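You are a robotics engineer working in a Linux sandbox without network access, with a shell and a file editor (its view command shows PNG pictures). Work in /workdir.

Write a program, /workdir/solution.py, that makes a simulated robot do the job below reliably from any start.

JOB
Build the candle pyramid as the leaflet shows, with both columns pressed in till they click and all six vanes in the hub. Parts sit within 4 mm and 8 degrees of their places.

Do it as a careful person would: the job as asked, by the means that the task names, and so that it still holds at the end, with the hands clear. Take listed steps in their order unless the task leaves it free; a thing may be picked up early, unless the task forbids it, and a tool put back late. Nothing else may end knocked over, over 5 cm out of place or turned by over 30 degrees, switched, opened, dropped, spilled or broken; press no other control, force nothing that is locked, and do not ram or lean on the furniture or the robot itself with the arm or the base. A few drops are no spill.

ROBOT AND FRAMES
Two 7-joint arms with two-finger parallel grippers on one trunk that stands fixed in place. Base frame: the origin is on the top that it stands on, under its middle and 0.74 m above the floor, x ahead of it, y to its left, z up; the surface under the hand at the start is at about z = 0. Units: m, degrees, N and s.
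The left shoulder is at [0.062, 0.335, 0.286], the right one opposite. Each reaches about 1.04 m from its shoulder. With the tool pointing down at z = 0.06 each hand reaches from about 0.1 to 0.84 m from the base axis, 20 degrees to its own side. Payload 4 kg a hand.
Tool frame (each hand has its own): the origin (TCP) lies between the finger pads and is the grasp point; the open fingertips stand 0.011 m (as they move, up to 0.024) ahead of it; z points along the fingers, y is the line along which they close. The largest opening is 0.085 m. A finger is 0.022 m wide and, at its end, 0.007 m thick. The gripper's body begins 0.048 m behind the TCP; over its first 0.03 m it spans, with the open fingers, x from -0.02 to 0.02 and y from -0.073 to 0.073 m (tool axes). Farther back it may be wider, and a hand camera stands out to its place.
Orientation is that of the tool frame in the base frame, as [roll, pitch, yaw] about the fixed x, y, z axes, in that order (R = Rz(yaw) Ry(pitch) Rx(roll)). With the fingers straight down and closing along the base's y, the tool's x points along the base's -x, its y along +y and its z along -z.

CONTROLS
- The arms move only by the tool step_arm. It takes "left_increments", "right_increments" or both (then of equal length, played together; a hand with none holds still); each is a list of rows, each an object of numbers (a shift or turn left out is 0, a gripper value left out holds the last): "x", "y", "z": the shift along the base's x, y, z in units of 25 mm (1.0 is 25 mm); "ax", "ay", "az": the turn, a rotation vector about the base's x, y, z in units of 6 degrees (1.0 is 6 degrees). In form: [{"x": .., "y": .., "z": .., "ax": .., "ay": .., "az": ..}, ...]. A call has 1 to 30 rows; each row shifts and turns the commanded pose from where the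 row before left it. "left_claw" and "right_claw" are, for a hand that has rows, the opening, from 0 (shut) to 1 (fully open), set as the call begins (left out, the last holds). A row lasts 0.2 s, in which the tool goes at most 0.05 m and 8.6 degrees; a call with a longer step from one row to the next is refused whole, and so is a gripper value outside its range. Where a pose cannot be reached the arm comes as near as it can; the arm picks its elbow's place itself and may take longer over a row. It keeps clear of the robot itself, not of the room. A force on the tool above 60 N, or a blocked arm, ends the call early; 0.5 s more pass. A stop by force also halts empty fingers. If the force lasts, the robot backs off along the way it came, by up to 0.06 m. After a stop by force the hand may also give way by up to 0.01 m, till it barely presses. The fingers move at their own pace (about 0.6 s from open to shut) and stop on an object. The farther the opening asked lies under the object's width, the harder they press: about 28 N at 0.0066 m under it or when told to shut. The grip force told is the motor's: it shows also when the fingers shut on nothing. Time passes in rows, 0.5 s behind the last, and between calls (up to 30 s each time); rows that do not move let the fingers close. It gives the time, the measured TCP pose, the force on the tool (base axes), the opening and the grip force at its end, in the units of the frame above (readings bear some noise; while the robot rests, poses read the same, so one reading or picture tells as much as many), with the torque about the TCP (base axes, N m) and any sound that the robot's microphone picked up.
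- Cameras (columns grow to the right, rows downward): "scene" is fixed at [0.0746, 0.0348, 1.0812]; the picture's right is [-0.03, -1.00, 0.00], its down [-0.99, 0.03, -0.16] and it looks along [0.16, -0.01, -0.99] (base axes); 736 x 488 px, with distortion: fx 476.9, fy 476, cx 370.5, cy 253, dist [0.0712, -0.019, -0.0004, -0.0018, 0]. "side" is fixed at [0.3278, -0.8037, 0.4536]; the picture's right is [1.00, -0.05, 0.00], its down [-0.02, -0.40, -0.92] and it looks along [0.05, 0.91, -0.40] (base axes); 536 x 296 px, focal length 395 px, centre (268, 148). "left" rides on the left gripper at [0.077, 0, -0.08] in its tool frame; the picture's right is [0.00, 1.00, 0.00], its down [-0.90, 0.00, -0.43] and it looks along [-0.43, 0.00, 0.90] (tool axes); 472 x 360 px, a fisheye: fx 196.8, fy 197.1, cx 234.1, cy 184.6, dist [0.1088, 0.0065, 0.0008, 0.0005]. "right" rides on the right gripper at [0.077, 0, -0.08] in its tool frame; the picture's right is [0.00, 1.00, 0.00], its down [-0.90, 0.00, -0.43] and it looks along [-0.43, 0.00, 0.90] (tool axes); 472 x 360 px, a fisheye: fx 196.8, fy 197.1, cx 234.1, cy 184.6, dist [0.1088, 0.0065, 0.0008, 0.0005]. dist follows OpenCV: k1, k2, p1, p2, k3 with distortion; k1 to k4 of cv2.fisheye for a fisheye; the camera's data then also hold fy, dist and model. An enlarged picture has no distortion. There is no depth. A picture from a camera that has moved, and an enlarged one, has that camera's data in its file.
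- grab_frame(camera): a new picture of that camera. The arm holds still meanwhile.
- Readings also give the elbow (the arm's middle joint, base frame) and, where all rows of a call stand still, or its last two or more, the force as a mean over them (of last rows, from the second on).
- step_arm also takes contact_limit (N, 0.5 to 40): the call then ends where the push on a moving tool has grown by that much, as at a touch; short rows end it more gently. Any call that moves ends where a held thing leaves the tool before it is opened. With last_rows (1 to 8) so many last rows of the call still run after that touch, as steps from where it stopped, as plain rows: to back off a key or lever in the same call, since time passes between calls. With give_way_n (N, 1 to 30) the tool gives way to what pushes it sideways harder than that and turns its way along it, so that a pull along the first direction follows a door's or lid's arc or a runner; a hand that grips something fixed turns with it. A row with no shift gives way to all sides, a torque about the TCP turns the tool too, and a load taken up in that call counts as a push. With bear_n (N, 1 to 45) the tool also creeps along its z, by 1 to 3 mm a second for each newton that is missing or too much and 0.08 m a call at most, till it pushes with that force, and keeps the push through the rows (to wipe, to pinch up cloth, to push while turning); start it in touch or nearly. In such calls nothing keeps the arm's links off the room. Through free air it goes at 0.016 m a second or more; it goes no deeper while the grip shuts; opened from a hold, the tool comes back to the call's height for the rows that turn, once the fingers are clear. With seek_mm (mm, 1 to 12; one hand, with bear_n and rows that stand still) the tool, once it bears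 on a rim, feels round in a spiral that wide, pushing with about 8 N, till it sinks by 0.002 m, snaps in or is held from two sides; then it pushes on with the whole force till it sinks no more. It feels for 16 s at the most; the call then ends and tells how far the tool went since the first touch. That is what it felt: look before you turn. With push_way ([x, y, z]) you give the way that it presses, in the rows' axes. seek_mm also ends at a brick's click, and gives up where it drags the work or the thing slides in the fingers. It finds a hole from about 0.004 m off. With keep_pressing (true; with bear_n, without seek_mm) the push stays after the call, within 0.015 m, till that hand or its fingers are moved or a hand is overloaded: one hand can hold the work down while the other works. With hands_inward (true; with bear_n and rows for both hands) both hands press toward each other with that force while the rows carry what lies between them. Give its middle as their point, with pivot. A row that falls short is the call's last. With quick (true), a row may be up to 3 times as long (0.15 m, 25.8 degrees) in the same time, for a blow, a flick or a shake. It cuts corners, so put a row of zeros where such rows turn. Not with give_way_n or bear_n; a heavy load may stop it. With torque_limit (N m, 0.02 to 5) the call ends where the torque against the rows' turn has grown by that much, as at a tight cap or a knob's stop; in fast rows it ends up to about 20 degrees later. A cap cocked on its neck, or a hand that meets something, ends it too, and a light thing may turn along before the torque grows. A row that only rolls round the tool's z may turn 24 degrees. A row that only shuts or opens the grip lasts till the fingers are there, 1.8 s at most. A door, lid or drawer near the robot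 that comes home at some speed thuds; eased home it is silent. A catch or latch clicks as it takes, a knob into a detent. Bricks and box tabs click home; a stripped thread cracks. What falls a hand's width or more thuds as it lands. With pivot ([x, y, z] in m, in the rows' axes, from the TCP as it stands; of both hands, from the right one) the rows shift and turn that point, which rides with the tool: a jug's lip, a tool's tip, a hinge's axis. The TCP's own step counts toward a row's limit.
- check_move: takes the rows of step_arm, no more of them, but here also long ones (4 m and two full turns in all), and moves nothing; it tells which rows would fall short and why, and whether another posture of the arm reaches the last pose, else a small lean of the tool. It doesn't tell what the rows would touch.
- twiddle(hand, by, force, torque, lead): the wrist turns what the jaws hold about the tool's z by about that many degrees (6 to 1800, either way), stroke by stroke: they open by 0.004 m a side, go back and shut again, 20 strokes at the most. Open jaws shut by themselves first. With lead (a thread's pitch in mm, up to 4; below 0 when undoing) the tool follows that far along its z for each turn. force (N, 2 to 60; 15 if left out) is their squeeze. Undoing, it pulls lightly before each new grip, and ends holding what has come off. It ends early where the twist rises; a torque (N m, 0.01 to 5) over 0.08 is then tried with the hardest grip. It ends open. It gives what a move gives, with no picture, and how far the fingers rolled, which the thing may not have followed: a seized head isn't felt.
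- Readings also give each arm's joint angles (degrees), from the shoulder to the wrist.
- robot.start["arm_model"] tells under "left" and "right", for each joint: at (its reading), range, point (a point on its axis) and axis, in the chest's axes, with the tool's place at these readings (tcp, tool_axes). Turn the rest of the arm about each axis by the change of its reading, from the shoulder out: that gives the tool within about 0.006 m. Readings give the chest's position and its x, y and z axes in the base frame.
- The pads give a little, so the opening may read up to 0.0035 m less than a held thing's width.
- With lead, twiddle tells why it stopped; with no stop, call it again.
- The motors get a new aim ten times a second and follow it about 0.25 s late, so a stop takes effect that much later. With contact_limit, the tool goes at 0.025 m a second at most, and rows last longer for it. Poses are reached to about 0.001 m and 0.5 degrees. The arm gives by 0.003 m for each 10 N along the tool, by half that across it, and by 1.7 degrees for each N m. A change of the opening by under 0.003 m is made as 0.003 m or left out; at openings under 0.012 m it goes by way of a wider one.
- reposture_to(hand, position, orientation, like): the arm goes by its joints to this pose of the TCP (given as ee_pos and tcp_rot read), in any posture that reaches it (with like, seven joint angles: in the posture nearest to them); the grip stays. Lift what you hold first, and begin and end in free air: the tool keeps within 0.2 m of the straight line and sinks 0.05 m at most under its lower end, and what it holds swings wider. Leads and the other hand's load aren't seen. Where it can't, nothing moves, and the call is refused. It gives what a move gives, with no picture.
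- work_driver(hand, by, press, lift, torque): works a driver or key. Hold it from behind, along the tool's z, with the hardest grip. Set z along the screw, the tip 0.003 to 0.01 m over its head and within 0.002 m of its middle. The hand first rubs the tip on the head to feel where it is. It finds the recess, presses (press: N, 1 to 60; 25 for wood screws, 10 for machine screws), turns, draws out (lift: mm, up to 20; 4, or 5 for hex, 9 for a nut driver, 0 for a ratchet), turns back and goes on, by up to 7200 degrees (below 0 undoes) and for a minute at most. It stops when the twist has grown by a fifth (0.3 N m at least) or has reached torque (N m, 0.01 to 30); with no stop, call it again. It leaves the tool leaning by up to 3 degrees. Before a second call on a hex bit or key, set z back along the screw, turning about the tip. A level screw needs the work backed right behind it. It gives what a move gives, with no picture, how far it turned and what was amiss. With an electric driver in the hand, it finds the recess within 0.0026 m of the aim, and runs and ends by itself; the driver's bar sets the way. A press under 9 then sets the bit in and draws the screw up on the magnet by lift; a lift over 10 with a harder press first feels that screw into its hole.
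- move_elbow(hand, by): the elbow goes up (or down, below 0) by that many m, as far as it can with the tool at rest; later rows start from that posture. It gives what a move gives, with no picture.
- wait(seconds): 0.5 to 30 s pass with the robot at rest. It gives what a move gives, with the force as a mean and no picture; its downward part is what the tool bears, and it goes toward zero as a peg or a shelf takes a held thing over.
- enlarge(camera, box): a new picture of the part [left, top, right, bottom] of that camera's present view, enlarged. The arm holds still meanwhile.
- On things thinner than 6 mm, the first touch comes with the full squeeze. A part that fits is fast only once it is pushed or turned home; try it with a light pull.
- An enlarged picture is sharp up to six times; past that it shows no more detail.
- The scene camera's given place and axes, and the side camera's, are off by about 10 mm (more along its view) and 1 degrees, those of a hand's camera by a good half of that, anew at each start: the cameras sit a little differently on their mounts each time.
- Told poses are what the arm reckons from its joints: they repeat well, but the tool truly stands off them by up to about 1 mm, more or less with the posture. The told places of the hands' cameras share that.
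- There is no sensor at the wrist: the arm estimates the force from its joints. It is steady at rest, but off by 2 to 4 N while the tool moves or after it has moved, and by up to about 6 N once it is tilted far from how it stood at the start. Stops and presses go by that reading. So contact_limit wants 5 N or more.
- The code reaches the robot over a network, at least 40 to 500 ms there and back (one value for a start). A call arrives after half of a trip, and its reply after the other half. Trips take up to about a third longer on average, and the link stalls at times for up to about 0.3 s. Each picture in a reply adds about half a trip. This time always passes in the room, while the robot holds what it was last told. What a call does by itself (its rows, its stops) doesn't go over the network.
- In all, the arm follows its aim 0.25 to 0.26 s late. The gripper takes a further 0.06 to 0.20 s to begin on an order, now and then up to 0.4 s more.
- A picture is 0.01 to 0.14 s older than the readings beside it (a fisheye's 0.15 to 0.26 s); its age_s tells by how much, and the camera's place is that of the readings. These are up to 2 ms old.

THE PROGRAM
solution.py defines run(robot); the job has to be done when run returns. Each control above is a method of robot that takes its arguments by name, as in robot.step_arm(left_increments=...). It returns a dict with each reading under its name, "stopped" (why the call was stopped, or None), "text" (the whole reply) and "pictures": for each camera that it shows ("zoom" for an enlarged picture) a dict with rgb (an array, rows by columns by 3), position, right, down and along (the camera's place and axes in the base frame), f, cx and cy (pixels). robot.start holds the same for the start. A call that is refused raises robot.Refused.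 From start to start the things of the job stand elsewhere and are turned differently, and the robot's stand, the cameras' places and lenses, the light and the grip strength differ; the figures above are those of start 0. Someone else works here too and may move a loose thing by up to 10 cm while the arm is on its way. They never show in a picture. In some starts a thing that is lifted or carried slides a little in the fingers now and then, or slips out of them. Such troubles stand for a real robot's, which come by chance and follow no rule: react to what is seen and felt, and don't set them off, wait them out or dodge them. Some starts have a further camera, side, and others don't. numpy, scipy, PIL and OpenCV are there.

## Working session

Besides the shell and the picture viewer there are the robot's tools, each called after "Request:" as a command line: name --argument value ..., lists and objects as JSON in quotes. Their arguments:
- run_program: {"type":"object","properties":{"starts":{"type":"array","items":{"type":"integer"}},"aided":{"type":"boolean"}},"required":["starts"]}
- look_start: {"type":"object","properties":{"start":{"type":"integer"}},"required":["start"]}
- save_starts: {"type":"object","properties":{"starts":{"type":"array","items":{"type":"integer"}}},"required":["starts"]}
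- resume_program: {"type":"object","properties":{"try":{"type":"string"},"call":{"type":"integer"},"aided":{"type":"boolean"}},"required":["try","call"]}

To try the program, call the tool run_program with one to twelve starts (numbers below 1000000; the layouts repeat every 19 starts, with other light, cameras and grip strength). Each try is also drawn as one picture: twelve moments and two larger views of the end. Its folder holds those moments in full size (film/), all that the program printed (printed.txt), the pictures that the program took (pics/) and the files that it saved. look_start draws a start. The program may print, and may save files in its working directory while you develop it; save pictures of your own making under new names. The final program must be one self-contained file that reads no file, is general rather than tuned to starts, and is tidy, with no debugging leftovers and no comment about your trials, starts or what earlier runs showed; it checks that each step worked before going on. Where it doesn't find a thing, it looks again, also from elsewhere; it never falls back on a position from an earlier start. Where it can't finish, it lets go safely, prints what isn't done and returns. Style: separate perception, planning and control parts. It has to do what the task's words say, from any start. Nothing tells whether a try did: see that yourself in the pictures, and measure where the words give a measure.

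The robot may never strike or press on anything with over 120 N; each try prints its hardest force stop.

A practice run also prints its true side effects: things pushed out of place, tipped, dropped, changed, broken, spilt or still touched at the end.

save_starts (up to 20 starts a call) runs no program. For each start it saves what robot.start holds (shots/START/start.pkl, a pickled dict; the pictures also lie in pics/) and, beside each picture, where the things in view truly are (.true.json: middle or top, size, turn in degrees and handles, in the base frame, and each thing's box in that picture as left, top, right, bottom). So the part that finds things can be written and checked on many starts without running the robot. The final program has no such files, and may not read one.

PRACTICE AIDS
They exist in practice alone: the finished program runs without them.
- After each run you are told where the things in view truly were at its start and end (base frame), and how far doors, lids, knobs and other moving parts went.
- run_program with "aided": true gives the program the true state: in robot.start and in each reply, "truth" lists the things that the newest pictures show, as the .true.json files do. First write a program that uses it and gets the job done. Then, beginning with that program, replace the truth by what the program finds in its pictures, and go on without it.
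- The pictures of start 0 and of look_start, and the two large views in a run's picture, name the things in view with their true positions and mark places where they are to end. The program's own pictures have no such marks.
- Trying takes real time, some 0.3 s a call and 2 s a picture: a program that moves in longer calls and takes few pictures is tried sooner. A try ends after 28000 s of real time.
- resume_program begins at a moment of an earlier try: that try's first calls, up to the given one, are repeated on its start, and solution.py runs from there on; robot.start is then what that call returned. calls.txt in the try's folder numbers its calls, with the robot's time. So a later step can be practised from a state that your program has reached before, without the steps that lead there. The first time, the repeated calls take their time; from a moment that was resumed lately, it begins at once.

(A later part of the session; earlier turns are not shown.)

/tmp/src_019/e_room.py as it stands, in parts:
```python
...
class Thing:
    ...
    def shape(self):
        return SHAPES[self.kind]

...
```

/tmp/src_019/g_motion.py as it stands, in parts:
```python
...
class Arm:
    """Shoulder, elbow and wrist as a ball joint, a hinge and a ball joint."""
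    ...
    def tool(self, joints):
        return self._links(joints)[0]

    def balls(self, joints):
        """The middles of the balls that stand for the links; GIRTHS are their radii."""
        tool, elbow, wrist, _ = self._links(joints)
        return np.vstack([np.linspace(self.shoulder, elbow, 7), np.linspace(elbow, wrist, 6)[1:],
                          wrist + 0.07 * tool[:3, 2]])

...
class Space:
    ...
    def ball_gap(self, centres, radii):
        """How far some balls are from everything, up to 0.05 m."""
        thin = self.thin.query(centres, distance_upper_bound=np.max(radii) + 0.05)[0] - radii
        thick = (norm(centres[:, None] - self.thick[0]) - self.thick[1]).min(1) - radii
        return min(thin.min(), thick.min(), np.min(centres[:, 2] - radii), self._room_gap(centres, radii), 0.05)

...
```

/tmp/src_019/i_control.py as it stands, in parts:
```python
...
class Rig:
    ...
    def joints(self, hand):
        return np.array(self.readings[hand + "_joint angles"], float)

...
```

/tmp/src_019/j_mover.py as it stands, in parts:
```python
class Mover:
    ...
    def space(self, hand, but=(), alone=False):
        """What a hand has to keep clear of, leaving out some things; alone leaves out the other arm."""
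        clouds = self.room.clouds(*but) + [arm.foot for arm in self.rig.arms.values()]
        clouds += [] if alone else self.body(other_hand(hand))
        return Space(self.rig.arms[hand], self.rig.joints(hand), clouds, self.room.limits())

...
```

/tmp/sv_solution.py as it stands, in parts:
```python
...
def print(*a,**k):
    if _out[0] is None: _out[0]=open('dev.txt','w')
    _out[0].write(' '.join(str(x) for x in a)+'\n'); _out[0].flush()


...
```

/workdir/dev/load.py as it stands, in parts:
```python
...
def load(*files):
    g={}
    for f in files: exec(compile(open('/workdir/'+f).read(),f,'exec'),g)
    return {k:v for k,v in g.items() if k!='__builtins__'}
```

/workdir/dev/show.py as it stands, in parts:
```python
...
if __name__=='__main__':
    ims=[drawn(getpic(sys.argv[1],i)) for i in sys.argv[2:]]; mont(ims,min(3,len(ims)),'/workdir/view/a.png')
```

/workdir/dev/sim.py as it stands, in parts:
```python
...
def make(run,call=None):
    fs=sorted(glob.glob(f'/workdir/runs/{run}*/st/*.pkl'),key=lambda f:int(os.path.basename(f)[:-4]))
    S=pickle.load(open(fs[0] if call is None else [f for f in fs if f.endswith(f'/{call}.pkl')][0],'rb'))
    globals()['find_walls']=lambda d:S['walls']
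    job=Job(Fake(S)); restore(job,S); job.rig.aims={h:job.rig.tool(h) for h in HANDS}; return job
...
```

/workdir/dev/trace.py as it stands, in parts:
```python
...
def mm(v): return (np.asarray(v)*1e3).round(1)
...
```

Request:
run_program --starts '[46,47,48,49,51,52]'

```text
start 46: the program ran to its end; ended at 2733 s after 1681 calls; force stops 0; side effects: none; picture: runs/019_start46/film.png
truly, at the start (base frame, m): round pyramid base middle [0.282, 0.055, 0.015], turned -90.0 degrees; red column knob middle [0.165, -0.205, 0.009], turned 104.0 degrees; red column knob middle [0.136, -0.339, 0.009], turned 53.0 degrees; white turntable middle [0.098, -0.123, 0.095], turned -75.0 degrees; small toadstool middle [0.419, 0.05, 0.028], turned 107.0 degrees; small fir tree middle [0.358, -0.303, 0.027], turned -62.0 degrees; small fir tree middle [0.186, -0.155, 0.027], turned 0.0 degrees; red candle middle [0.336, -0.193, 0.034], turned -87.0 degrees; red candle middle [0.338, -0.248, 0.034], turned -87.0 degrees; red candle middle [0.396, -0.19, 0.034], turned -87.0 degrees; red candle middle [0.398, -0.245, 0.034], turned -87.0 degrees; cross bar middle [0.43, 0.048, 0.005], turned -88.0 degrees; red vane hub middle [0.11, -0.02, 0.011], turned -72.0 degrees; wooden vane middle [0.254, 0.436, 0.006], turned 70.0 degrees; wooden vane middle [0.039, 0.115, 0.007], turned -134.0 degrees; wooden vane middle [0.494, 0.401, 0.006], turned -91.0 degrees
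truly, at the end (base frame, m): round pyramid base middle [0.282, 0.055, 0.015], turned -90.0 degrees; red column knob middle [0.282, -0.009, 0.16], turned 93.0 degrees; red column knob middle [0.539, -0.22, 0.009], turned 149.0 degrees; white turntable middle [0.282, 0.055, 0.099], turned 151.0 degrees; small toadstool middle [0.294, 0.077, 0.044], turned -119.0 degrees; small fir tree middle [0.257, 0.055, 0.053], turned 34.0 degrees; small fir tree middle [0.295, 0.034, 0.053], turned -134.0 degrees; red candle middle [0.229, 0.01, 0.046], turned -25.0 degrees; red candle middle [0.335, 0.101, 0.046], turned -44.0 degrees; red candle middle [0.336, 0.011, 0.046], turned 136.0 degrees; red candle middle [0.228, 0.1, 0.046], turned 130.0 degrees; cross bar middle [0.282, 0.056, 0.146], turned -90.0 degrees; red vane hub middle [0.11, -0.02, 0.011], turned -72.0 degrees; wooden vane middle [0.254, 0.436, 0.006], turned 70.0 degrees; wooden vane middle [0.039, 0.115, 0.007], turned -134.0 degrees; wooden vane middle [0.494, 0.401, 0.006], turned -91.0 degrees

start 47: the program ran to its end; ended at 1525 s after 830 calls; force stops 0; side effects: none; picture: runs/019_start47/film.png
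truly, at the start (base frame, m): round pyramid base middle [0.332, 0.005, 0.015], turned -90.0 degrees; red column knob middle [0.168, -0.066, 0.009], turned -85.0 degrees; red column knob middle [0.254, -0.346, 0.009], turned 118.0 degrees; white turntable middle [0.571, -0.205, 0.095], turned -71.0 degrees; small toadstool middle [0.464, -0.346, 0.018], turned -117.0 degrees; small fir tree middle [0.18, -0.019, 0.027], turned 98.0 degrees; small fir tree middle [0.211, -0.253, 0.027], turned 155.0 degrees; red candle middle [0.392, -0.255, 0.034], turned -90.0 degrees; red candle middle [0.392, -0.31, 0.034], turned -90.0 degrees; red candle middle [0.452, -0.255, 0.034], turned -90.0 degrees; red candle middle [0.452, -0.31, 0.034], turned -90.0 degrees; cross bar middle [0.474, -0.023, 0.005], turned 88.0 degrees; red vane hub middle [0.216, -0.163, 0.011], turned 22.0 degrees; wooden vane middle [0.145, 0.252, 0.007], turned 154.0 degrees; wooden vane middle [0.322, 0.164, 0.006], turned -55.0 degrees; wooden vane middle [0.342, 0.303, 0.021], turned 90.0 degrees
truly, at the end (base frame, m): round pyramid base middle [0.333, 0.007, 0.015], turned -90.0 degrees; red column knob middle [0.334, 0.071, 0.162], turned -69.0 degrees; red column knob middle [0.333, -0.057, 0.161], turned 73.0 degrees; white turntable middle [0.333, 0.007, 0.099], turned -149.0 degrees; small toadstool middle [0.358, 0.007, 0.044], turned 137.0 degrees; small fir tree middle [0.321, -0.015, 0.052], turned -72.0 degrees; small fir tree middle [0.32, 0.028, 0.053], turned -102.0 degrees; red candle middle [0.387, -0.038, 0.046], turned -63.0 degrees; red candle middle [0.28, -0.038, 0.046], turned 121.0 degrees; red candle middle [0.387, 0.052, 0.046], turned -14.0 degrees; red candle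 middle [0.28, 0.052, 0.046], turned -56.0 degrees; cross bar middle [0.332, 0.007, 0.146], turned 90.0 degrees; red vane hub middle [0.333, 0.007, 0.189], turned 43.0 degrees; wooden vane middle [0.275, 0.024, 0.2], turned 163.0 degrees; wooden vane middle [0.39, -0.011, 0.2], turned -17.0 degrees; wooden vane middle [0.346, -0.052, 0.2], turned -77.0 degrees

start 48: the program ran to its end; ended at 1686 s after 912 calls; force stops 0; side effects: none; picture: runs/019_start48/film.png
truly, at the start (base frame, m): round pyramid base middle [0.337, 0.031, 0.015], turned -93.0 degrees; red column knob middle [0.26, -0.369, 0.009], turned -127.0 degrees; red column knob middle [0.081, -0.214, 0.009], turned -161.0 degrees; white turntable middle [0.591, -0.203, 0.095], turned -131.0 degrees; small toadstool middle [0.306, -0.357, 0.018], turned 5.0 degrees; small fir tree middle [0.156, -0.272, 0.027], turned -56.0 degrees; small fir tree middle [0.225, -0.193, 0.027], turned -177.0 degrees; red candle middle [0.369, -0.246, 0.034], turned -87.0 degrees; red candle middle [0.372, -0.301, 0.034], turned -87.0 degrees; red candle middle [0.429, -0.243, 0.034], turned -87.0 degrees; red candle middle [0.432, -0.298, 0.034], turned -87.0 degrees; cross bar middle [0.481, 0.036, 0.005], turned 80.0 degrees; red vane hub middle [0.106, -0.043, 0.011], turned 81.0 degrees; wooden vane middle [0.183, -0.079, 0.006], turned -98.0 degrees; wooden vane middle [0.475, 0.341, 0.006], turned -168.0 degrees; wooden vane middle [0.37, 0.329, 0.011], turned -100.0 degrees
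truly, at the end (base frame, m): round pyramid base middle [0.337, 0.032, 0.015], turned -93.0 degrees; red column knob middle [0.341, 0.095, 0.162], turned 91.0 degrees; red column knob middle [0.335, -0.031, 0.162], turned -158.0 degrees; white turntable middle [0.337, 0.032, 0.099], turned -152.0 degrees; small toadstool middle [0.362, 0.031, 0.044], turned -39.0 degrees; small fir tree middle [0.324, 0.011, 0.053], turned 155.0 degrees; small fir tree middle [0.326, 0.054, 0.053], turned -139.0 degrees; red candle middle [0.389, -0.015, 0.046], turned -59.0 degrees; red candle middle [0.286, 0.08, 0.046], turned -74.0 degrees; red candle middle [0.282, -0.01, 0.046], turned 169.0 degrees; red candle middle [0.393, 0.075, 0.046], turned 162.0 degrees; cross bar middle [0.337, 0.032, 0.146], turned 87.0 degrees; red vane hub middle [0.337, 0.032, 0.189], turned 91.0 degrees; wooden vane middle [0.338, -0.028, 0.2], turned -89.0 degrees; wooden vane middle [0.286, 0.001, 0.2], turned -149.0 degrees; wooden vane middle [0.336, 0.092, 0.2], turned 91.0 degrees

start 49: the program ran to its end; ended at 1700 s after 867 calls; force stops 0; side effects: none; picture: runs/019_start49/film.png
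truly, at the start (base frame, m): round pyramid base middle [0.244, 0.044, 0.015], turned 91.0 degrees; red column knob middle [0.468, -0.257, 0.009], turned -12.0 degrees; red column knob middle [0.076, -0.07, 0.009], turned 69.0 degrees; white turntable middle [0.56, -0.218, 0.095], turned 151.0 degrees; small toadstool middle [0.41, 0.068, 0.009], turned -158.0 degrees; small fir tree middle [0.458, 0.107, 0.027], turned 154.0 degrees; small fir tree middle [0.148, -0.12, 0.027], turned 3.0 degrees; red candle middle [0.342, -0.205, 0.034], turned -90.0 degrees; red candle middle [0.342, -0.26, 0.034], turned -90.0 degrees; red candle middle [0.402, -0.205, 0.034], turned -90.0 degrees; red candle middle [0.402, -0.26, 0.034], turned -90.0 degrees; cross bar middle [0.385, 0.068, 0.005], turned -92.0 degrees; red vane hub middle [0.044, -0.181, 0.011], turned -38.0 degrees; wooden vane middle [0.352, 0.208, 0.007], turned -28.0 degrees; wooden vane middle [0.046, 0.214, 0.007], turned -70.0 degrees; wooden vane middle [0.304, 0.357, 0.021], turned 86.0 degrees
truly, at the end (base frame, m): round pyramid base middle [0.244, 0.044, 0.015], turned 92.0 degrees; red column knob middle [0.246, -0.02, 0.16], turned 67.0 degrees; red column knob middle [0.243, 0.108, 0.161], turned 96.0 degrees; white turntable middle [0.244, 0.044, 0.099], turned -31.0 degrees; small toadstool middle [0.269, 0.044, 0.044], turned 141.0 degrees; small fir tree middle [0.231, 0.023, 0.053], turned 175.0 degrees; small fir tree middle [0.232, 0.066, 0.053], turned 47.0 degrees; red candle middle [0.299, 0.001, 0.046], turned -59.0 degrees; red candle middle [0.189, 0.088, 0.046], turned -79.0 degrees; red candle middle [0.192, -0.002, 0.046], turned -177.0 degrees; red candle middle [0.296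, 0.091, 0.046], turned -132.0 degrees; cross bar middle [0.244, 0.044, 0.146], turned -88.0 degrees; red vane hub middle [0.244, 0.044, 0.189], turned -45.0 degrees; wooden vane middle [0.228, -0.014, 0.2], turned -105.0 degrees; wooden vane middle [0.286, 0.002, 0.2], turned -45.0 degrees; wooden vane middle [0.302, 0.06, 0.2], turned 15.0 degrees

start 51: the program ran to its end; ended at 1704 s after 919 calls; force stops 0; side effects: none; picture: runs/019_start51/film.png
truly, at the start (base frame, m): round pyramid base middle [0.342, 0.007, 0.015], turned -87.0 degrees; red column knob middle [0.157, -0.24, 0.009], turned -37.0 degrees; red column knob middle [0.286, -0.375, 0.009], turned 116.0 degrees; white turntable middle [0.546, -0.223, 0.095], turned 6.0 degrees; small toadstool middle [0.515, -0.067, 0.018], turned 81.0 degrees; small fir tree middle [0.341, -0.376, 0.027], turned 118.0 degrees; small fir tree middle [0.422, -0.066, 0.008], turned 174.0 degrees; red candle middle [0.384, -0.245, 0.034], turned -90.0 degrees; red candle middle [0.383, -0.3, 0.034], turned -90.0 degrees; red candle middle [0.444, -0.245, 0.034], turned -90.0 degrees; red candle middle [0.443, -0.3, 0.034], turned -90.0 degrees; cross bar middle [0.466, 0.027, 0.005], turned 89.0 degrees; red vane hub middle [0.195, 0.034, 0.011], turned 12.0 degrees; wooden vane middle [0.21, 0.362, 0.007], turned 79.0 degrees; wooden vane middle [0.094, 0.145, 0.007], turned -143.0 degrees; wooden vane middle [0.342, 0.303, 0.021], turned 90.0 degrees
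truly, at the end (base frame, m): round pyramid base middle [0.34, 0.006, 0.015], turned -87.0 degrees; red column knob middle [0.344, -0.057, 0.162], turned -7.0 degrees; red column knob middle [0.337, 0.07, 0.16], turned -94.0 degrees; white turntable middle [0.34, 0.006, 0.099], turned 154.0 degrees; small toadstool middle [0.354, -0.014, 0.044], turned 165.0 degrees; small fir tree middle [0.351, 0.029, 0.052], turned 126.0 degrees; small fir tree middle [0.315, 0.005, 0.053], turned -179.0 degrees; red candle middle [0.288, -0.041, 0.046], turned 58.0 degrees; red candle middle [0.396, -0.036, 0.046], turned 108.0 degrees; red candle middle [0.284, 0.049, 0.046], turned -48.0 degrees; red candle middle [0.392, 0.054, 0.046], turned -31.0 degrees; cross bar middle [0.34, 0.007, 0.146], turned 93.0 degrees; red vane hub middle [0.34, 0.006, 0.189], turned 31.0 degrees; wooden vane middle [0.341, -0.054, 0.2], turned -89.0 degrees; wooden vane middle [0.338, 0.067, 0.2], turned 91.0 degrees; wooden vane middle [0.391, 0.037, 0.2], turned 31.0 degrees

start 52: the program ran to its end; ended at 1896 s after 983 calls; force stops 0; side effects: none; picture: runs/019_start52/film.png
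truly, at the start (base frame, m): round pyramid base middle [0.332, -0.095, 0.015], turned -90.0 degrees; red column knob middle [0.178, -0.377, 0.009], turned 104.0 degrees; red column knob middle [0.471, -0.168, 0.009], turned -41.0 degrees; white turntable middle [0.469, -0.249, 0.099], turned -85.0 degrees; small toadstool middle [0.21, -0.424, 0.018], turned -103.0 degrees; small fir tree middle [0.391, -0.466, 0.027], turned 164.0 degrees; small fir tree middle [0.27, -0.264, 0.027], turned 7.0 degrees; red candle middle [0.416, -0.352, 0.034], turned -85.0 degrees; red candle middle [0.42, -0.407, 0.034], turned -85.0 degrees; red candle middle [0.475, -0.347, 0.034], turned -85.0 degrees; red candle middle [0.48, -0.402, 0.034], turned -85.0 degrees; cross bar middle [0.462, -0.041, 0.005], turned 92.0 degrees; red vane hub middle [0.078, -0.141, 0.011], turned 38.0 degrees; wooden vane middle [0.272, 0.203, 0.021], turned 90.0 degrees; wooden vane middle [0.186, 0.143, 0.006], turned -98.0 degrees; wooden vane middle [0.342, 0.203, 0.021], turned 90.0 degrees
truly, at the end (base frame, m): round pyramid base middle [0.332, -0.095, 0.015], turned -90.0 degrees; red column knob middle [0.333, -0.03, 0.163], turned -82.0 degrees; red column knob middle [0.333, -0.158, 0.161], turned -51.0 degrees; white turntable middle [0.332, -0.095, 0.099], turned -148.0 degrees; small toadstool middle [0.319, -0.074, 0.044], turned 22.0 degrees; small fir tree middle [0.357, -0.094, 0.053], turned 80.0 degrees; small fir tree middle [0.321, -0.116, 0.053], turned -116.0 degrees; red candle middle [0.386, -0.05, 0.046], turned -24.0 degrees; red candle middle [0.279, -0.049, 0.046], turned 114.0 degrees; red candle middle [0.386, -0.139, 0.046], turned -36.0 degrees; red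 candle middle [0.279, -0.139, 0.046], turned 6.0 degrees; cross bar middle [0.333, -0.094, 0.146], turned 90.0 degrees; red vane hub middle [0.332, -0.094, 0.189], turned 63.0 degrees; wooden vane middle [0.272, -0.098, 0.2], turned -177.0 degrees; wooden vane middle [0.365, -0.145, 0.2], turned -57.0 degrees; wooden vane middle [0.392, -0.091, 0.2], turned 3.0 degrees
```

```bash
cd /workdir && python3 dev/sm.py 019 | cut -c1-1500
```

```text
019_start46: S47() colR colR turR toaR !turL treL !turL treR canR canR canR canR I415 barL knoL !knoL knoR {515 step_arm t=894 None ["right hand out of reach, approached as far as the arm can: row 4 (row 4: the arm wou} {516 step_arm t=895 None ["right hand out of reach, approached as far as the arm can: row 1 (row 1: the arm wou} {518 step_arm t=899 None ["right hand out of reach, approached as far as the arm can: row 1 (row 1: the arm wou} {520 step_arm t=901 None ["right hand out of reach, approached as far as the arm can: row 2 (row 2: the arm wou} 
   [c506 the right hand didn't arrive: it fell short.] S530() knoL 
   [c530 the knob didn't go in.] I665 S672() knoL 
   [c672 the knob didn't go in.] I820 S829() knoL 
   [c829 the knob didn't go in.] I963 S969() knoL 
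   [c969 the knob didn't go in.] I1109 S1115() knoR 
   [c1115 the knob didn't go in.] I1233 S1239() knoR {1249 reposture_to t=2035 stopped (right hand): the held thing left the tool; the commanded pose is now the mea} 
   [c1239 the right hand didn't arrive: stopped (right hand): the held thing left the tool; the comma] S1258() >knoL S1280() knoL 
   [c1280 the knob didn't go in.] I1408 S1417() knoL 
   [c1417 the knob didn't go in.] I1558 S1564() knoR 
   [c1564 the knob didn't go in.] 
   Not fitted: 1 knob, 1 hub, 6 vane 
   END real 4822 cpu 339 calls 1681
019_start47: S46() colR colR turR treL !turL treR !turR toaR canR canR canR canR I403 barL knoL !knoL knoR !knoR !knoR hubL vanL vanL >vanR S678() vanR vanR vanL vanL I828 
   The pyramid is built. 
   END real 2674 cpu 159 calls 830
019_start48: S43() colR colR turR treL !turR treR !turR toaR canR canR canR canR I406 barL knoL !knoR !knoR knoR !knoL !knoL hubL 
   [c576 the fingers missed the hub.] S595() hubL vanR vanL vanL vanL >vanR 
   [c765 the vane isn't where it was.] S785() >vanR S811() vanR >vanL S865() vanL I910 
   The pyramid is built. 
   END real 3002 cpu 207 calls 912
019_start49: S48() colR colR turR treL !turL treL !turL toaL {232 step_arm t=476 stopped in row 3 (left hand): the held thing left the tool; the commanded pose is now the m} 
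   [c224 the toadstool isn't in the fingers.] S242() toaR 
   [c242 reposture_to was refused: it found no way there; nothing moved.] S272() toaR canR canR canR canR I462 barL knoL !knoL knoR !knoR hubL vanL vanL 
   [c666 the vane isn't where it was.] S676() vanL vanR vanL vanL*2 vanR I865 
   The pyramid is built. 
   END real 2921 cpu 157 calls 867
019_start51: S44() colR colR turR toaR !turL treR !turR >treR S252() treR canR canR canR canR I438 barR knoL !knoR !knoR knoR !knoL hubR vanL vanL vanL vanL vanL >vanR 
   [c797 the vane can't be brought to its place as it is held.] S829() vanL 
   [c829 the fingers missed the vane.] S846() >vanL S873() vanR I917 
   The pyramid is built. 
   END real 2847 cpu 215 calls 919
019_start52: S49() colR colR turR !turR treR !turR toaR !turR treR canR canR canR canR I432 barR knoR !knoR knoR !knoR !knoR hubL vanR >vanR S676() vanR vanL vanL vanR >vanR S842() >vanL {860 step_arm t=1588 stopped in row 20 (left hand): the arm was blocked (upper arm on something outside); the c} 
   [c842 the left hand didn't arrive: stopped in row 20 (left hand): the arm was blocked (upper arm ] vanR {861 step_arm t=1593 None ['the left upper arm leant on something, up to 20 N', 'hardest press of base, trunk o} {862 step_arm t=1594 None ['the left upper arm leant on something, up to 10 N', 'hardest press of base, trunk o} 
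   [c860 the vane isn't where it was.] {864 step_arm t=1595 None ['the left upper arm leant on something, up to 10 N', 'hardest press of base, trunk o} {865 reposture_to t=1601 None ['the left upper arm leant on something, up to 16 N', 'hardest press of base, tru} {866 step_arm t=1602 None ['the left upper arm leant on something, up to 12 N', 'hardest press of base, trunk o} {868 step_arm t=1609 None ['the left upper arm leant on something, up to 16 N', 'hardest press of base, trunk o} {869 step_arm t=1611 None ['the left upper arm leant on something, up to 14 N', 'hardest press of base, trunk o} {871 step_arm t=1615 None ['the left upper arm leant on something, up to 14 N', 'hardest press of base, trunk o} S872() >vanL {873 step_arm t=1636 None ['the left upper arm leant on something, up to 15 N', 'hardest press of base, trunk o} {874 step_arm t=1637 None ['the left upper arm leant on something, up to 49 N', 'hardest press of base, trunk o} {875 reposture_to t=1642 None ['the left upper arm leant on something, up to 46 N', 'hardest press of base, tru} {876 step_arm t=1644 None ['hardest press of base, trunk or arm so far: 68 N']} {877 step_arm t=1645 None ['hardest press of base, trunk or arm so far: 68 N']} {879 step_arm t=1646 None ['hardest press of base, trunk or arm so far: 68 N']} {880 step_arm t=1649 None ['hardest press of base, trunk or arm so far: 68 N']} {881 step_arm t=1651 None ['hardest press of base, trunk or arm so far: 68 N']} {882 step_arm t=1652 None ['har
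   The pyramid is built. 
   END real 3211 cpu 272 calls 983
```

```bash
cd /workdir && awk '/^PLAN.* bar /{p=1} p' runs/019_start46/dev.txt | grep -v '>> call' | cut -c1-175 | sed -n '12,95p'
```

```text
  press t766 c439 asked -4.0 got [ 0.3 -0.3 -3.8] F [ 0.  -0.3  0.2]
 watch True t767 c440 side -61 (own 90) elev 22 dist 0.28 cpu 0.4
 meas lr sup 0.93 0.85 0.83 part [ 0.1  0.1 -0.2  0.1  0.1 -0. ] guide [-0.3  0.  -0.2  0.   0.  -0. ] off [ 0.3  0.1 32. ] 0.4 pic 120
 meas lr sup 0.93 0.84 0.84 part [-0.1  0.   0.   0.1  0.   0. ] guide [ 0.  0. -0.  0.  0. -0.] off [-0.4  0.4 22.6] 0.4 pic 122
  press t775 c449 asked -5.7 got [-0.1 -0.1 -5. ] F [ 0.2 -1.2 -0.4]
 entered t775 c449 off [ 0.1  0.1 17.2]
  press t777 c450 asked -4.0 got [ 0.   0.1 -3.4] F [ 0.9 -2.3 -0.4]
  press t779 c451 asked -4.6 got [ 0.1  0.2 -4.2] F [ 2.3 -1.3  0.1]
  press t780 c452 asked -4.4 got [ 0.1 -0.1 -4.1] F [-1.8 -0.4 -0.5]
  press t782 c453 asked -4.3 got [-0.3 -0.1 -3.9] F [ 0.3  0.6 -1.4]
  press t786 c455 asked -5.0 got [ 0.1  0.1 -1.6] F [-0.3 -0.1  0.3]
 inserted t786 c455 clicked False off [ 0.1  0.2 -0. ] F [-0.3 -0.1  0.3]
 meas lr sup 0.88 0.90 0.85 part [ 0.2 -0.  -0.   0.4 -0.1 -0. ] guide [0.5 0.2 0.2 0.  0.  0. ] off [ 0.3 -0.1 -0.3] 0.3 pic 124

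PLAN t789 c459 knob [ 165.6 -205.8    8.5] lean 0 left Seat cost 32/103 tilt 30 side 71 cpu 95
 confirm 0.97 [-0.5  0.2  0. ] 2.4 pic 126
 picked t810 c467 opening 18.5
 meas l sup 1.00 0.80 0.80 part [-0.1  0.1  0.6  0.2  0.1  0.2] guide [ 0.9  0.8  0.1 -0.1 -0.1  0.3] off [-0.3 -0.8 80.9] 0.4 pic 127
 watch True t822 c472 side -61 (own 60) elev 15 dist 0.22 cpu 0.6
 meas lr sup 0.97 0.78 0.78 part [-0.  -0.1  0.  -1.2 -0.   0. ] guide [-0.7 -0.6 -0.4  0.  -0.1 -0. ] off [ 0.4  0.8 22.2] 1.2 pic 128
 meas lr sup 0.93 0.81 0.81 part [-0.1 -0.2 -0.2 -0.2 -0.   0.1] guide [-0.1 -0.3 -0.1  0.1  0.  -0. ] off [-0.   0.  13.2] 0.3 pic 130
  press t829 c481 asked -5.0 got [ 0.4 -0.2 -3.9] F [ 2.7 -0.9 -0.2]
 entered t829 c481 off [0.4 0.2 7.6]
  press t832 c483 asked -4.0 got [-0.2 -0.6 -2.1] F [ 4.  -1.1  0.1]
  press t835 c485 asked -3.9 got [ 0.  -0.1 -0.4] F [ 3.4 -1.4  1.1]
  press t838 c487 asked -4.8 got [ 0.2  0.2 -1.9] F [ 1.9 -1.3  2.1]
 inserted t838 c487 clicked False off [ 0.4 -0.3  3.2] F [ 1.9 -1.3  2.1]
 meas lr sup 0.90 0.79 0.79 part [-0.4  0.4  0.2  0.6  0.8 -0.8] guide [-0.   0.4 -0.2 -0.  -0.  -0.1] off [ 0.3 -0.2  3.5] 1.2 pic 132

PLAN t842 c491 knob [282.5  -8.7 163. ] lean 1 left NoneType cost 0/14 tilt 1 side -16 cpu 98
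 confirm 0.93 [0.2 0.1 0. ] 0.5 pic 134
  press t858 c499 asked -10.9 got [-0.3 -0.3 -2.9] F [ 1.2 -0.1  0.1]
  press t864 c501 asked -15.7 got [ 0.7  0.1 -1.1] F [0.2 0.5 4.7]
  press t870 c503 asked -19.3 got [-0.2  0.4 -1.3] F [1.4 0.5 1.3]
 watch True t873 c504 side -61 (own -16) elev 16 dist 0.22 cpu 0.3
 meas lr sup 0.96 0.81 0.88 part [-0.4 -0.3 -3.2  0.4  1.1 -1.5] guide [ 0.  -0.   0.3 -0.   0.4  0.2] off [-0.  -0.2  0.1] 2.0 pic 135

PLAN t873 c506 knob [ 137.3 -340.     8.4] lean 0 right Seat cost 44/183 tilt 45 side -138 cpu 100
 park left True t880 c507
 confirm 0.98 [ 0.5  1.4 -0. ] 0.8 pic 137
 picked t894 c515 opening 17.9
 LOSE knob loose [ 138.  -338.4   22.3]
Setback: the right hand didn't arrive: it fell short.
SURVEY t930 c530 lost [] ba84 ho97 ra94 tu84 hu93 ba100 co87 co87 va92 va92 va92 va90 va89 va88 ca93 ca97 ca96 ca98 tr71 tr76 to94 kn86 kn93 cpu 105

PLAN t930 c530 knob [ 119.3 -238.1    8.5] lean 0 left Seat cost 32/111 tilt 30 side 74 cpu 108
 confirm 0.95 [ 0.3 -1.   0.3] 1.2 pic 141
 picked t952 c541 opening 18.8
 meas l sup 0.90 0.71 0.76 part [-0.   0.5  0.6  1.7 -0.4  0.1] guide [ 0.3 -1.2 -0.   0.2  0.2 -0.2] off [-0.7 -0.1 81.1] 2.0 pic 142
 watch True t966 c546 side -81 (own 32) elev 16 dist 0.22 cpu 0.6
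 meas lr sup 0.83 0.85 0.88 part [ 0.5  2.   0.6  2.1 -0.4  0. ] guide [ 0.3 -0.1 -0.2  0.   0.1 -0. ] off [ 1.6  0.8 23.2] 2.5 pic 143
 meas lr sup 0.77 0.84 0.84 part [ 0.1  0.5  0.1  2.9 -0.8  0. ] guide [-0.  -0.  -0.   0.  -0.1 -0. ] off [-0.1  0.6 13.7] 3.1 pic 145
 meas lr sup 0.76 0.87 0.87 part [-0.1  0.4 -0.1  1.4  0.4  0.4] guide [ 0.  -0.   0.1 -0.  -0.  -0. ] off [ 0.2  0.4 12.7] 1.4 pic 147
  press t976 c558 asked -5.2 got [ 0.4  0.  -0.1] F [ 0.7 -1.4 -1. ]
 watch True t982 c561 side -41 (own 31) elev 27 dist 0.27 cpu 0.5
 meas lr sup 0.82 0.80 0.80 part [-0.  -0.2  0.   0.9 -0.2  0. ] guide [-0.1  0.1 -0.1 -0.1 -0.1 -0. ] off [-0.1  0.  22.3] 0.7 pic 149
 meas lr sup 0.71 0.77 0.77 part [-0.1  0.  -0.  -1.1  0.5  0. ] guide [-0.1 -0.1 -0.1 -0.1 -0.1 -0. ] off [ 0.  -0.  12.9] 1.1 pic 151
  press t990 c570 asked -5.3 got [-0.7 -0.1 -0.2] F [ 2.  -1.2 -0.7]
 watch True t1008 c576 side -161 (own 31) elev 40 dist 0.22 cpu 1.0
 meas lr sup 0.83 0.80 0.80 part [ 0.2  0.4  0.   0.5 -0.1 -0.1] guide [ 0.1  0.   0.1 -0.  -0.  -0. ] off [ 0.3  0.3 22.1] 0.5 pic 153
 meas lr sup 0.73 0.72 0.72 part [-0.1 -0.7  0.1 -3.3  0.8 -0.2] guide [ 0.3  0.  -0.   0.  -0.  -0. ] off [-0.9 -0.6 13. ] 3.4 pic 155
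  press t1016 c585 asked -5.8 got [ 0.5 -0.2 -0.7] F [ 1.8 -1.8  0.2]
 watch True t1019 c587 side -161 (own 31) elev 40 dist 0.22 cpu 0.3
 meas lr sup 0.88 0.74 0.77 part [-0.   0.3  0.1 -1.1  0.6  0.1] guide [-0.  0. -0. -0. -0. -0.] off [-0.1  0.3 22. ] 1.2 pic 157
 meas lr sup 0.81 0.69 0.69 part [-0.2 -0.4 -0.  -1.4  0.5  0.2] guide [-0.1 -0.2 -0.   0.  -0.   0. ] off [-0.4 -0.7 12.6] 1.4 pic 159
  press t1028 c596 asked -6.1 got [ 0.5  0.4 -1.1] F [ 0.9 -1.9 -0.5]
 watch True t1030 c598 side -161 (own 31) elev 40 dist 0.22 cpu 0.3
 meas lr sup 0.88 0.77 0.80 part [ 0.2  0.3  0.   0.2 -0.2 -0.1] guide [ 0.1  0.2  0.1 -0.  -0.   0. ] off [ 0.8 -0.2 21.7] 0.4 pic 161
 meas lr sup 0.81 0.72 0.72 part [-0.2 -0.6 -0.1 -0.2  0.2  0. ] guide [-0.  -0.1 -0.   0.  -0.  -0. ] off [-0.4 -0.3 12.8] 0.5 pic 163
  press t1039 c607 asked -5.4 got [ 0.4  0.1 -0.5] F [ 0.8 -0.3  0.1]
 watch True t1042 c609 side -161 (own 31) elev 40 dist 0.22 cpu 0.3
 meas lr sup 0.89 0.78 0.80 part [ 0.   0.2 -0.1  0.  -0.   0.1] guide [-0.  -0.   0.1  0.  -0.   0. ] off [ 0.1  0.3 22.4] 0.1 pic 165
 meas lr sup 0.80 0.71 0.71 part [-0.  -0.1  0.2 -0.9  0.4  0. ] guide [ 0.   0.1 -0.  -0.  -0.   0. ] off [-0.1 -0.2 12.7] 0.9 pic 167
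  press t1050 c618 asked -5.4 got [ 0.2  0.  -0.2] F [ 1.1 -0.9 -0.5]
 watch True t1053 c620 side -161 (own 31) elev 40 dist 0.22 cpu 0.3
 meas lr sup 0.88 0.74 0.77 part [-0.  -0.2 -0.1 -1.9  0.5  0. ] guide [ 0.  -0.1  0.1  0.  -0.  -0. ] off [-0.8  0.3 22.1] 1.7 pic 169
 meas lr sup 0.75 0.69 0.73 part [-0.1 -0.1  0.  -1.7  0.6  0.2] guide [ 0.1 -0.1 -0.1  0.   0.   0. ] off [-0.2 -0.4 13.3] 1.8 pic 171
  press t1062 c629 asked -5.8 got [ 0.6  0.4 -0.8] F [ 0.9 -0.4 -0.2]
 watch True t1064 c631 side -161 (own 31) elev 40 dist 0.22 cpu 0.3
 meas lr sup 0.82 0.69 0.73 part [ 0.1  0.5  0.2  0.1 -0.1  0.2] guide [ 0.   0.1 -0.  -0.  -0.   0. ] off [ 0.7  0.4 21.7] 0.2 pic 173
 meas lr sup 0.78 0.68 0.73 part [ 0.1 -0.  -0.2  1.6 -0.6 -0. ] guide [ 0.1  0.   0.1  0.  -0.  -0. ] off [-0.   0.1 12.4] 1.9 pic 175
  press t1073 c640 asked -6.2 got [ 0.3  0.1 -1.5] F [ 1.  -0.6 -0.3]
 meas lr sup 0.94 0.00 0.00 part [-0.1 -0.3  0.1 -1.6  0.4 -0. ] guide [0. 0. 0. 0. 0. 0.] off [-0.9  0.6 70. ] 1.7 pic 177
 LOSE knob loose [340.  400.8  11.5]
```

```bash
cd /workdir/dev && cat show.py; python3 - <<'E'
import pickle,cv2,numpy as np
ims=[]
for i in (126,129,131,141,142,143,144,146,148,150,152,154):
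    p=pickle.load(open(f'/workdir/runs/019_start46/lg/{i}.pkl','rb')); im=cv2.imdecode(p['rgb'],1)[...,::-1]
    h,w=im.shape[:2]; r=min(h,w)//3; im=cv2.resize(im[h//2-r:h//2+r,w//2-r:w//2+r],(300,300)).copy(); cv2.putText(im,f"{i} {p['hand']} {w}x{h}",(4,16),0,.5,(255,0,0),1); ims.append(im)
cv2.imwrite('/workdir/view/a.png',np.vstack([np.hstack(ims[k:k+4]) for k in (0,4,8)]))
E
grep '>> call 5[12]' ../runs/019_start46/dev.txt | cut -c1-400
```

```text
"""show.py RUN i j k ...: logged pictures with the fitted shapes drawn in"""
from lg import *
def getpic(run,i):
    p=pickle.load(open(glob.glob(f'/workdir/runs/{run}*/lg/{i}.pkl')[0],'rb')); p['rgb']=cv2.imdecode(p['rgb'],1); return topic(p)
def drawn(P,scale=1.3,shown=None):
    p=P.rec; shown=shown or p.get('shown',[]); al=[(SHAPES[k],T) for k,T in shown+p.get('others',[])]
    ss=[Sighting(P,SHAPES[k],[T],[b for b in al if b[1] is not T]) for k,T in shown]
    if ss: fit(ss,[P.wobble],0,(3,2.5))
    im=overlay(P,ss,scale); cv2.putText(im,' '.join('%s %.2f(%d)'%(s.shape.name[:3],s.support,len(s.points)) for s in ss),(4,16),0,.5,(0,255,255),1); return im
if __name__=='__main__':
    ims=[drawn(getpic(sys.argv[1],i)) for i in sys.argv[2:]]; mont(ims,min(3,len(ims)),'/workdir/view/a.png')
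  >> call 515 step_arm t=894 None ["right hand out of reach, approached as far as the arm can: row 4 (row 4: the arm would meet the robot's body; short by 0.004 m and 0.0 degrees)"]
  >> call 516 step_arm t=895 None ["right hand out of reach, approached as far as the arm can: row 1 (row 1: the arm would meet the robot's body; short by 0.01 m and 0.0 degrees)"]
  >> call 518 step_arm t=899 None ["right hand out of reach, approached as far as the arm can: row 1 (row 1: the arm would meet the robot's body; short by 0.01 m and 0.0 degrees)"]
  >> call 520 step_arm t=901 None ["right hand out of reach, approached as far as the arm can: row 2 (row 2: the arm would meet the robot's body; short by 0.006 m and 0.0 degrees)"]
```

View /workdir/view/a.png

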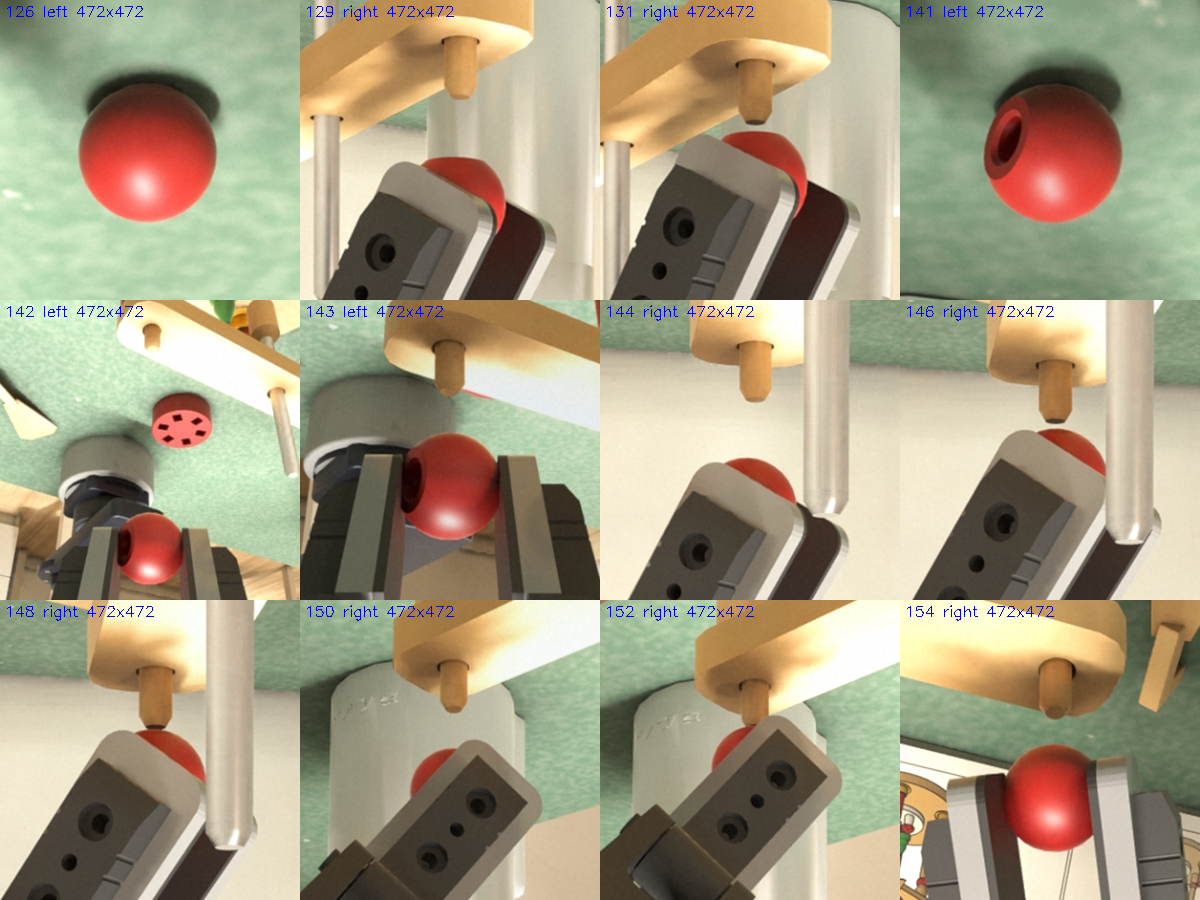

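```bash
cd /workdir && grep -n 'call 8[5-7]' runs/019_start52/dev.txt | cut -c1-330 | head -5; awk '/^PLAN t.* c8[12]/{p=1} p' runs/019_start52/dev.txt | grep -v '>> call' | cut -c1-150 | head -24; sed -n '855,862p' runs/019_start52/calls.txt | cut -c1-300; grep -rl check_move runs/*/calls.txt | head -3; cd dev; cat > d19.py <<'E'
from d6 import *
job=make('019_start52',860); rig=job.rig; print(job.room.walls)
S=job.mover.space('left',alone=True); q=rig.joints('left'); B=rig.arms['left'].balls(q); print(q,mm(rig.tool('left')[:3,3]),rig.readings['left_elbow'])
for b,g in zip(B,Arm.GIRTHS): print(mm(b),mm(S.ball_gap(b[None],g)),[mm(o-b@n-g) for n,o in job.room.walls])
E
python3 d19.py
```

```text
388:  >> call 860 step_arm t=1588 stopped in row 20 (left hand): the arm was blocked (upper arm on something outside); the commanded pose is now the measured one ['the left upper arm leant on something, up to 69 N', 'hardest press of base, trunk or arm so far: 68 N', 'stopped in row 20 (left hand): the arm was blocked (upper arm
392:  >> call 861 step_arm t=1593 None ['the left upper arm leant on something, up to 20 N', 'hardest press of base, trunk or arm so far: 68 N']
393:  >> call 862 step_arm t=1594 None ['the left upper arm leant on something, up to 10 N', 'hardest press of base, trunk or arm so far: 68 N']
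397:  >> call 864 step_arm t=1595 None ['the left upper arm leant on something, up to 10 N', 'hardest press of base, trunk or arm so far: 68 N']
398:  >> call 865 reposture_to t=1601 None ['the left upper arm leant on something, up to 16 N', 'hardest press of base, trunk or arm so far: 68 N']
PLAN t1419 c810 vane [ 198.4 -400.     8.9] lean 164 right Spot cost 20/166 tilt 61 side 46 cpu 195
 confirm 0.93 [-0.1  0.4 -0. ] 0.2 pic 207
 picked t1470 c821 opening 8.3
 park left True t1473 c822
 meas r sup 0.89 0.00 0.00 part [-0.2  0.3  0.6  1.3 -0.7  0.2] guide [0. 0. 0. 0. 0. 0.] off [-0.8  0.  68.5] 1.4 pic 208
 park right True t1510 c835
 LOSE vane loose [359.1 280.3  84.5]
SURVEY t1527 c842 lost [] ba90 ho90 ra87 tu87 hu68 ba100 co88 co86 va73 va86 va84 va71 va73 va77 ca97 ca95 ca96 ca94 tr87 tr74 to95 kn96 kn97 cpu 198

PLAN t1527 c842 vane [363.8 277.3  12. ] lean 87 left Spot cost 40/216 tilt 10 side 42 cpu 214
 confirm 0.86 [-0.1  0.5 -0. ] 2.2 pic 212
 picked t1558 c851 opening 10.1
 meas l sup 0.94 0.00 0.00 part [-0.5  2.1 -0.   0.4 -0.3  0.1] guide [0. 0. 0. 0. 0. 0.] off [ 1.1  0.4 68.4] 0.5 pic 213
Setback: the left hand didn't arrive: stopped in row 20 (left hand): the arm was blocked (upper arm on something outside); the commanded pose is now t

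PLAN t1588 c860 vane [ 201.3 -259.8   78.9] lean 50 right Seat cost 10/98 tilt 50 side 45 cpu 217
 confirm 0.04 [0. 0. 0.] 0.0 pic 214
 LOSE vane loose [ 201.3 -259.8   78.9]
Setback: the vane isn't where it was.
SURVEY t1615 c872 lost [] ba90 ho90 ra87 tu87 hu68 ba100 co88 co86 va73 va86 va84 va71 va73 va81 ca97 ca95 ca96 ca94 tr87 tr74 to95 kn96 kn97 cpu 218

PLAN t1615 c872 vane [ 214.9 -271.2   11.5] lean 86 left Spot cost 40/319 tilt 10 side -129 cpu 234
 park right True t1636 c873
 confirm 0.77 [-0.2 -0.3 -0. ] 2.3 pic 218
855 1572.4 s enlarge
856 1574.7 s step_arm
857 1577.0 s step_arm
858 1578.5 s step_arm
859 1582.8 s step_arm
860 1588.0 s step_arm
861 1592.7 s step_arm
862 1593.6 s step_arm
[(array([1., 0., 0.]), np.float64(0.7458157334510178)), (array([0., 1., 0.]), np.float64(0.4427456647134135))]
[-25.8  15.7 -60.7  85.8  14.1  85.7 100.7] [412.8 200.2 365.5] [0.1538, 0.385, 0.6921]
[ 59.9 329.9 285.7] -142.0 [np.float64(615.9), np.float64(42.8)]
[ 77.  338.2 353.2] -61.9 [np.float64(608.8), np.float64(44.6)]
[ 94.1 346.4 420.7] 13.2 [np.float64(596.7), np.float64(41.3)]
[111.2 354.7 488.2] 23.1 [np.float64(579.7), np.float64(33.1)]
[128.2 362.9 555.7] 14.8 [np.float64(562.6), np.float64(24.8)]
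[145.3 371.2 623.2] 1.6 [np.float64(540.5), np.float64(11.6)]
[162.4 379.5 690.7] -18.7 [np.float64(511.4), np.float64(-8.7)]
[213.9 343.6 686.9] 29.1 [np.float64(471.9), np.float64(39.1)]
[265.4 307.8 683. ] 50.0 [np.float64(430.4), np.float64(85.0)]
[316.9 272.  679.1] 50.0 [np.float64(380.9), np.float64(122.8)]
[368.5 236.1 675.2] 50.0 [np.float64(325.4), np.float64(154.6)]
[420.  200.3 671.4] 50.0 [np.float64(263.8), np.float64(180.4)]
[421.  200.2 601.4] 50.0 [np.float64(274.8), np.float64(192.6)]
```

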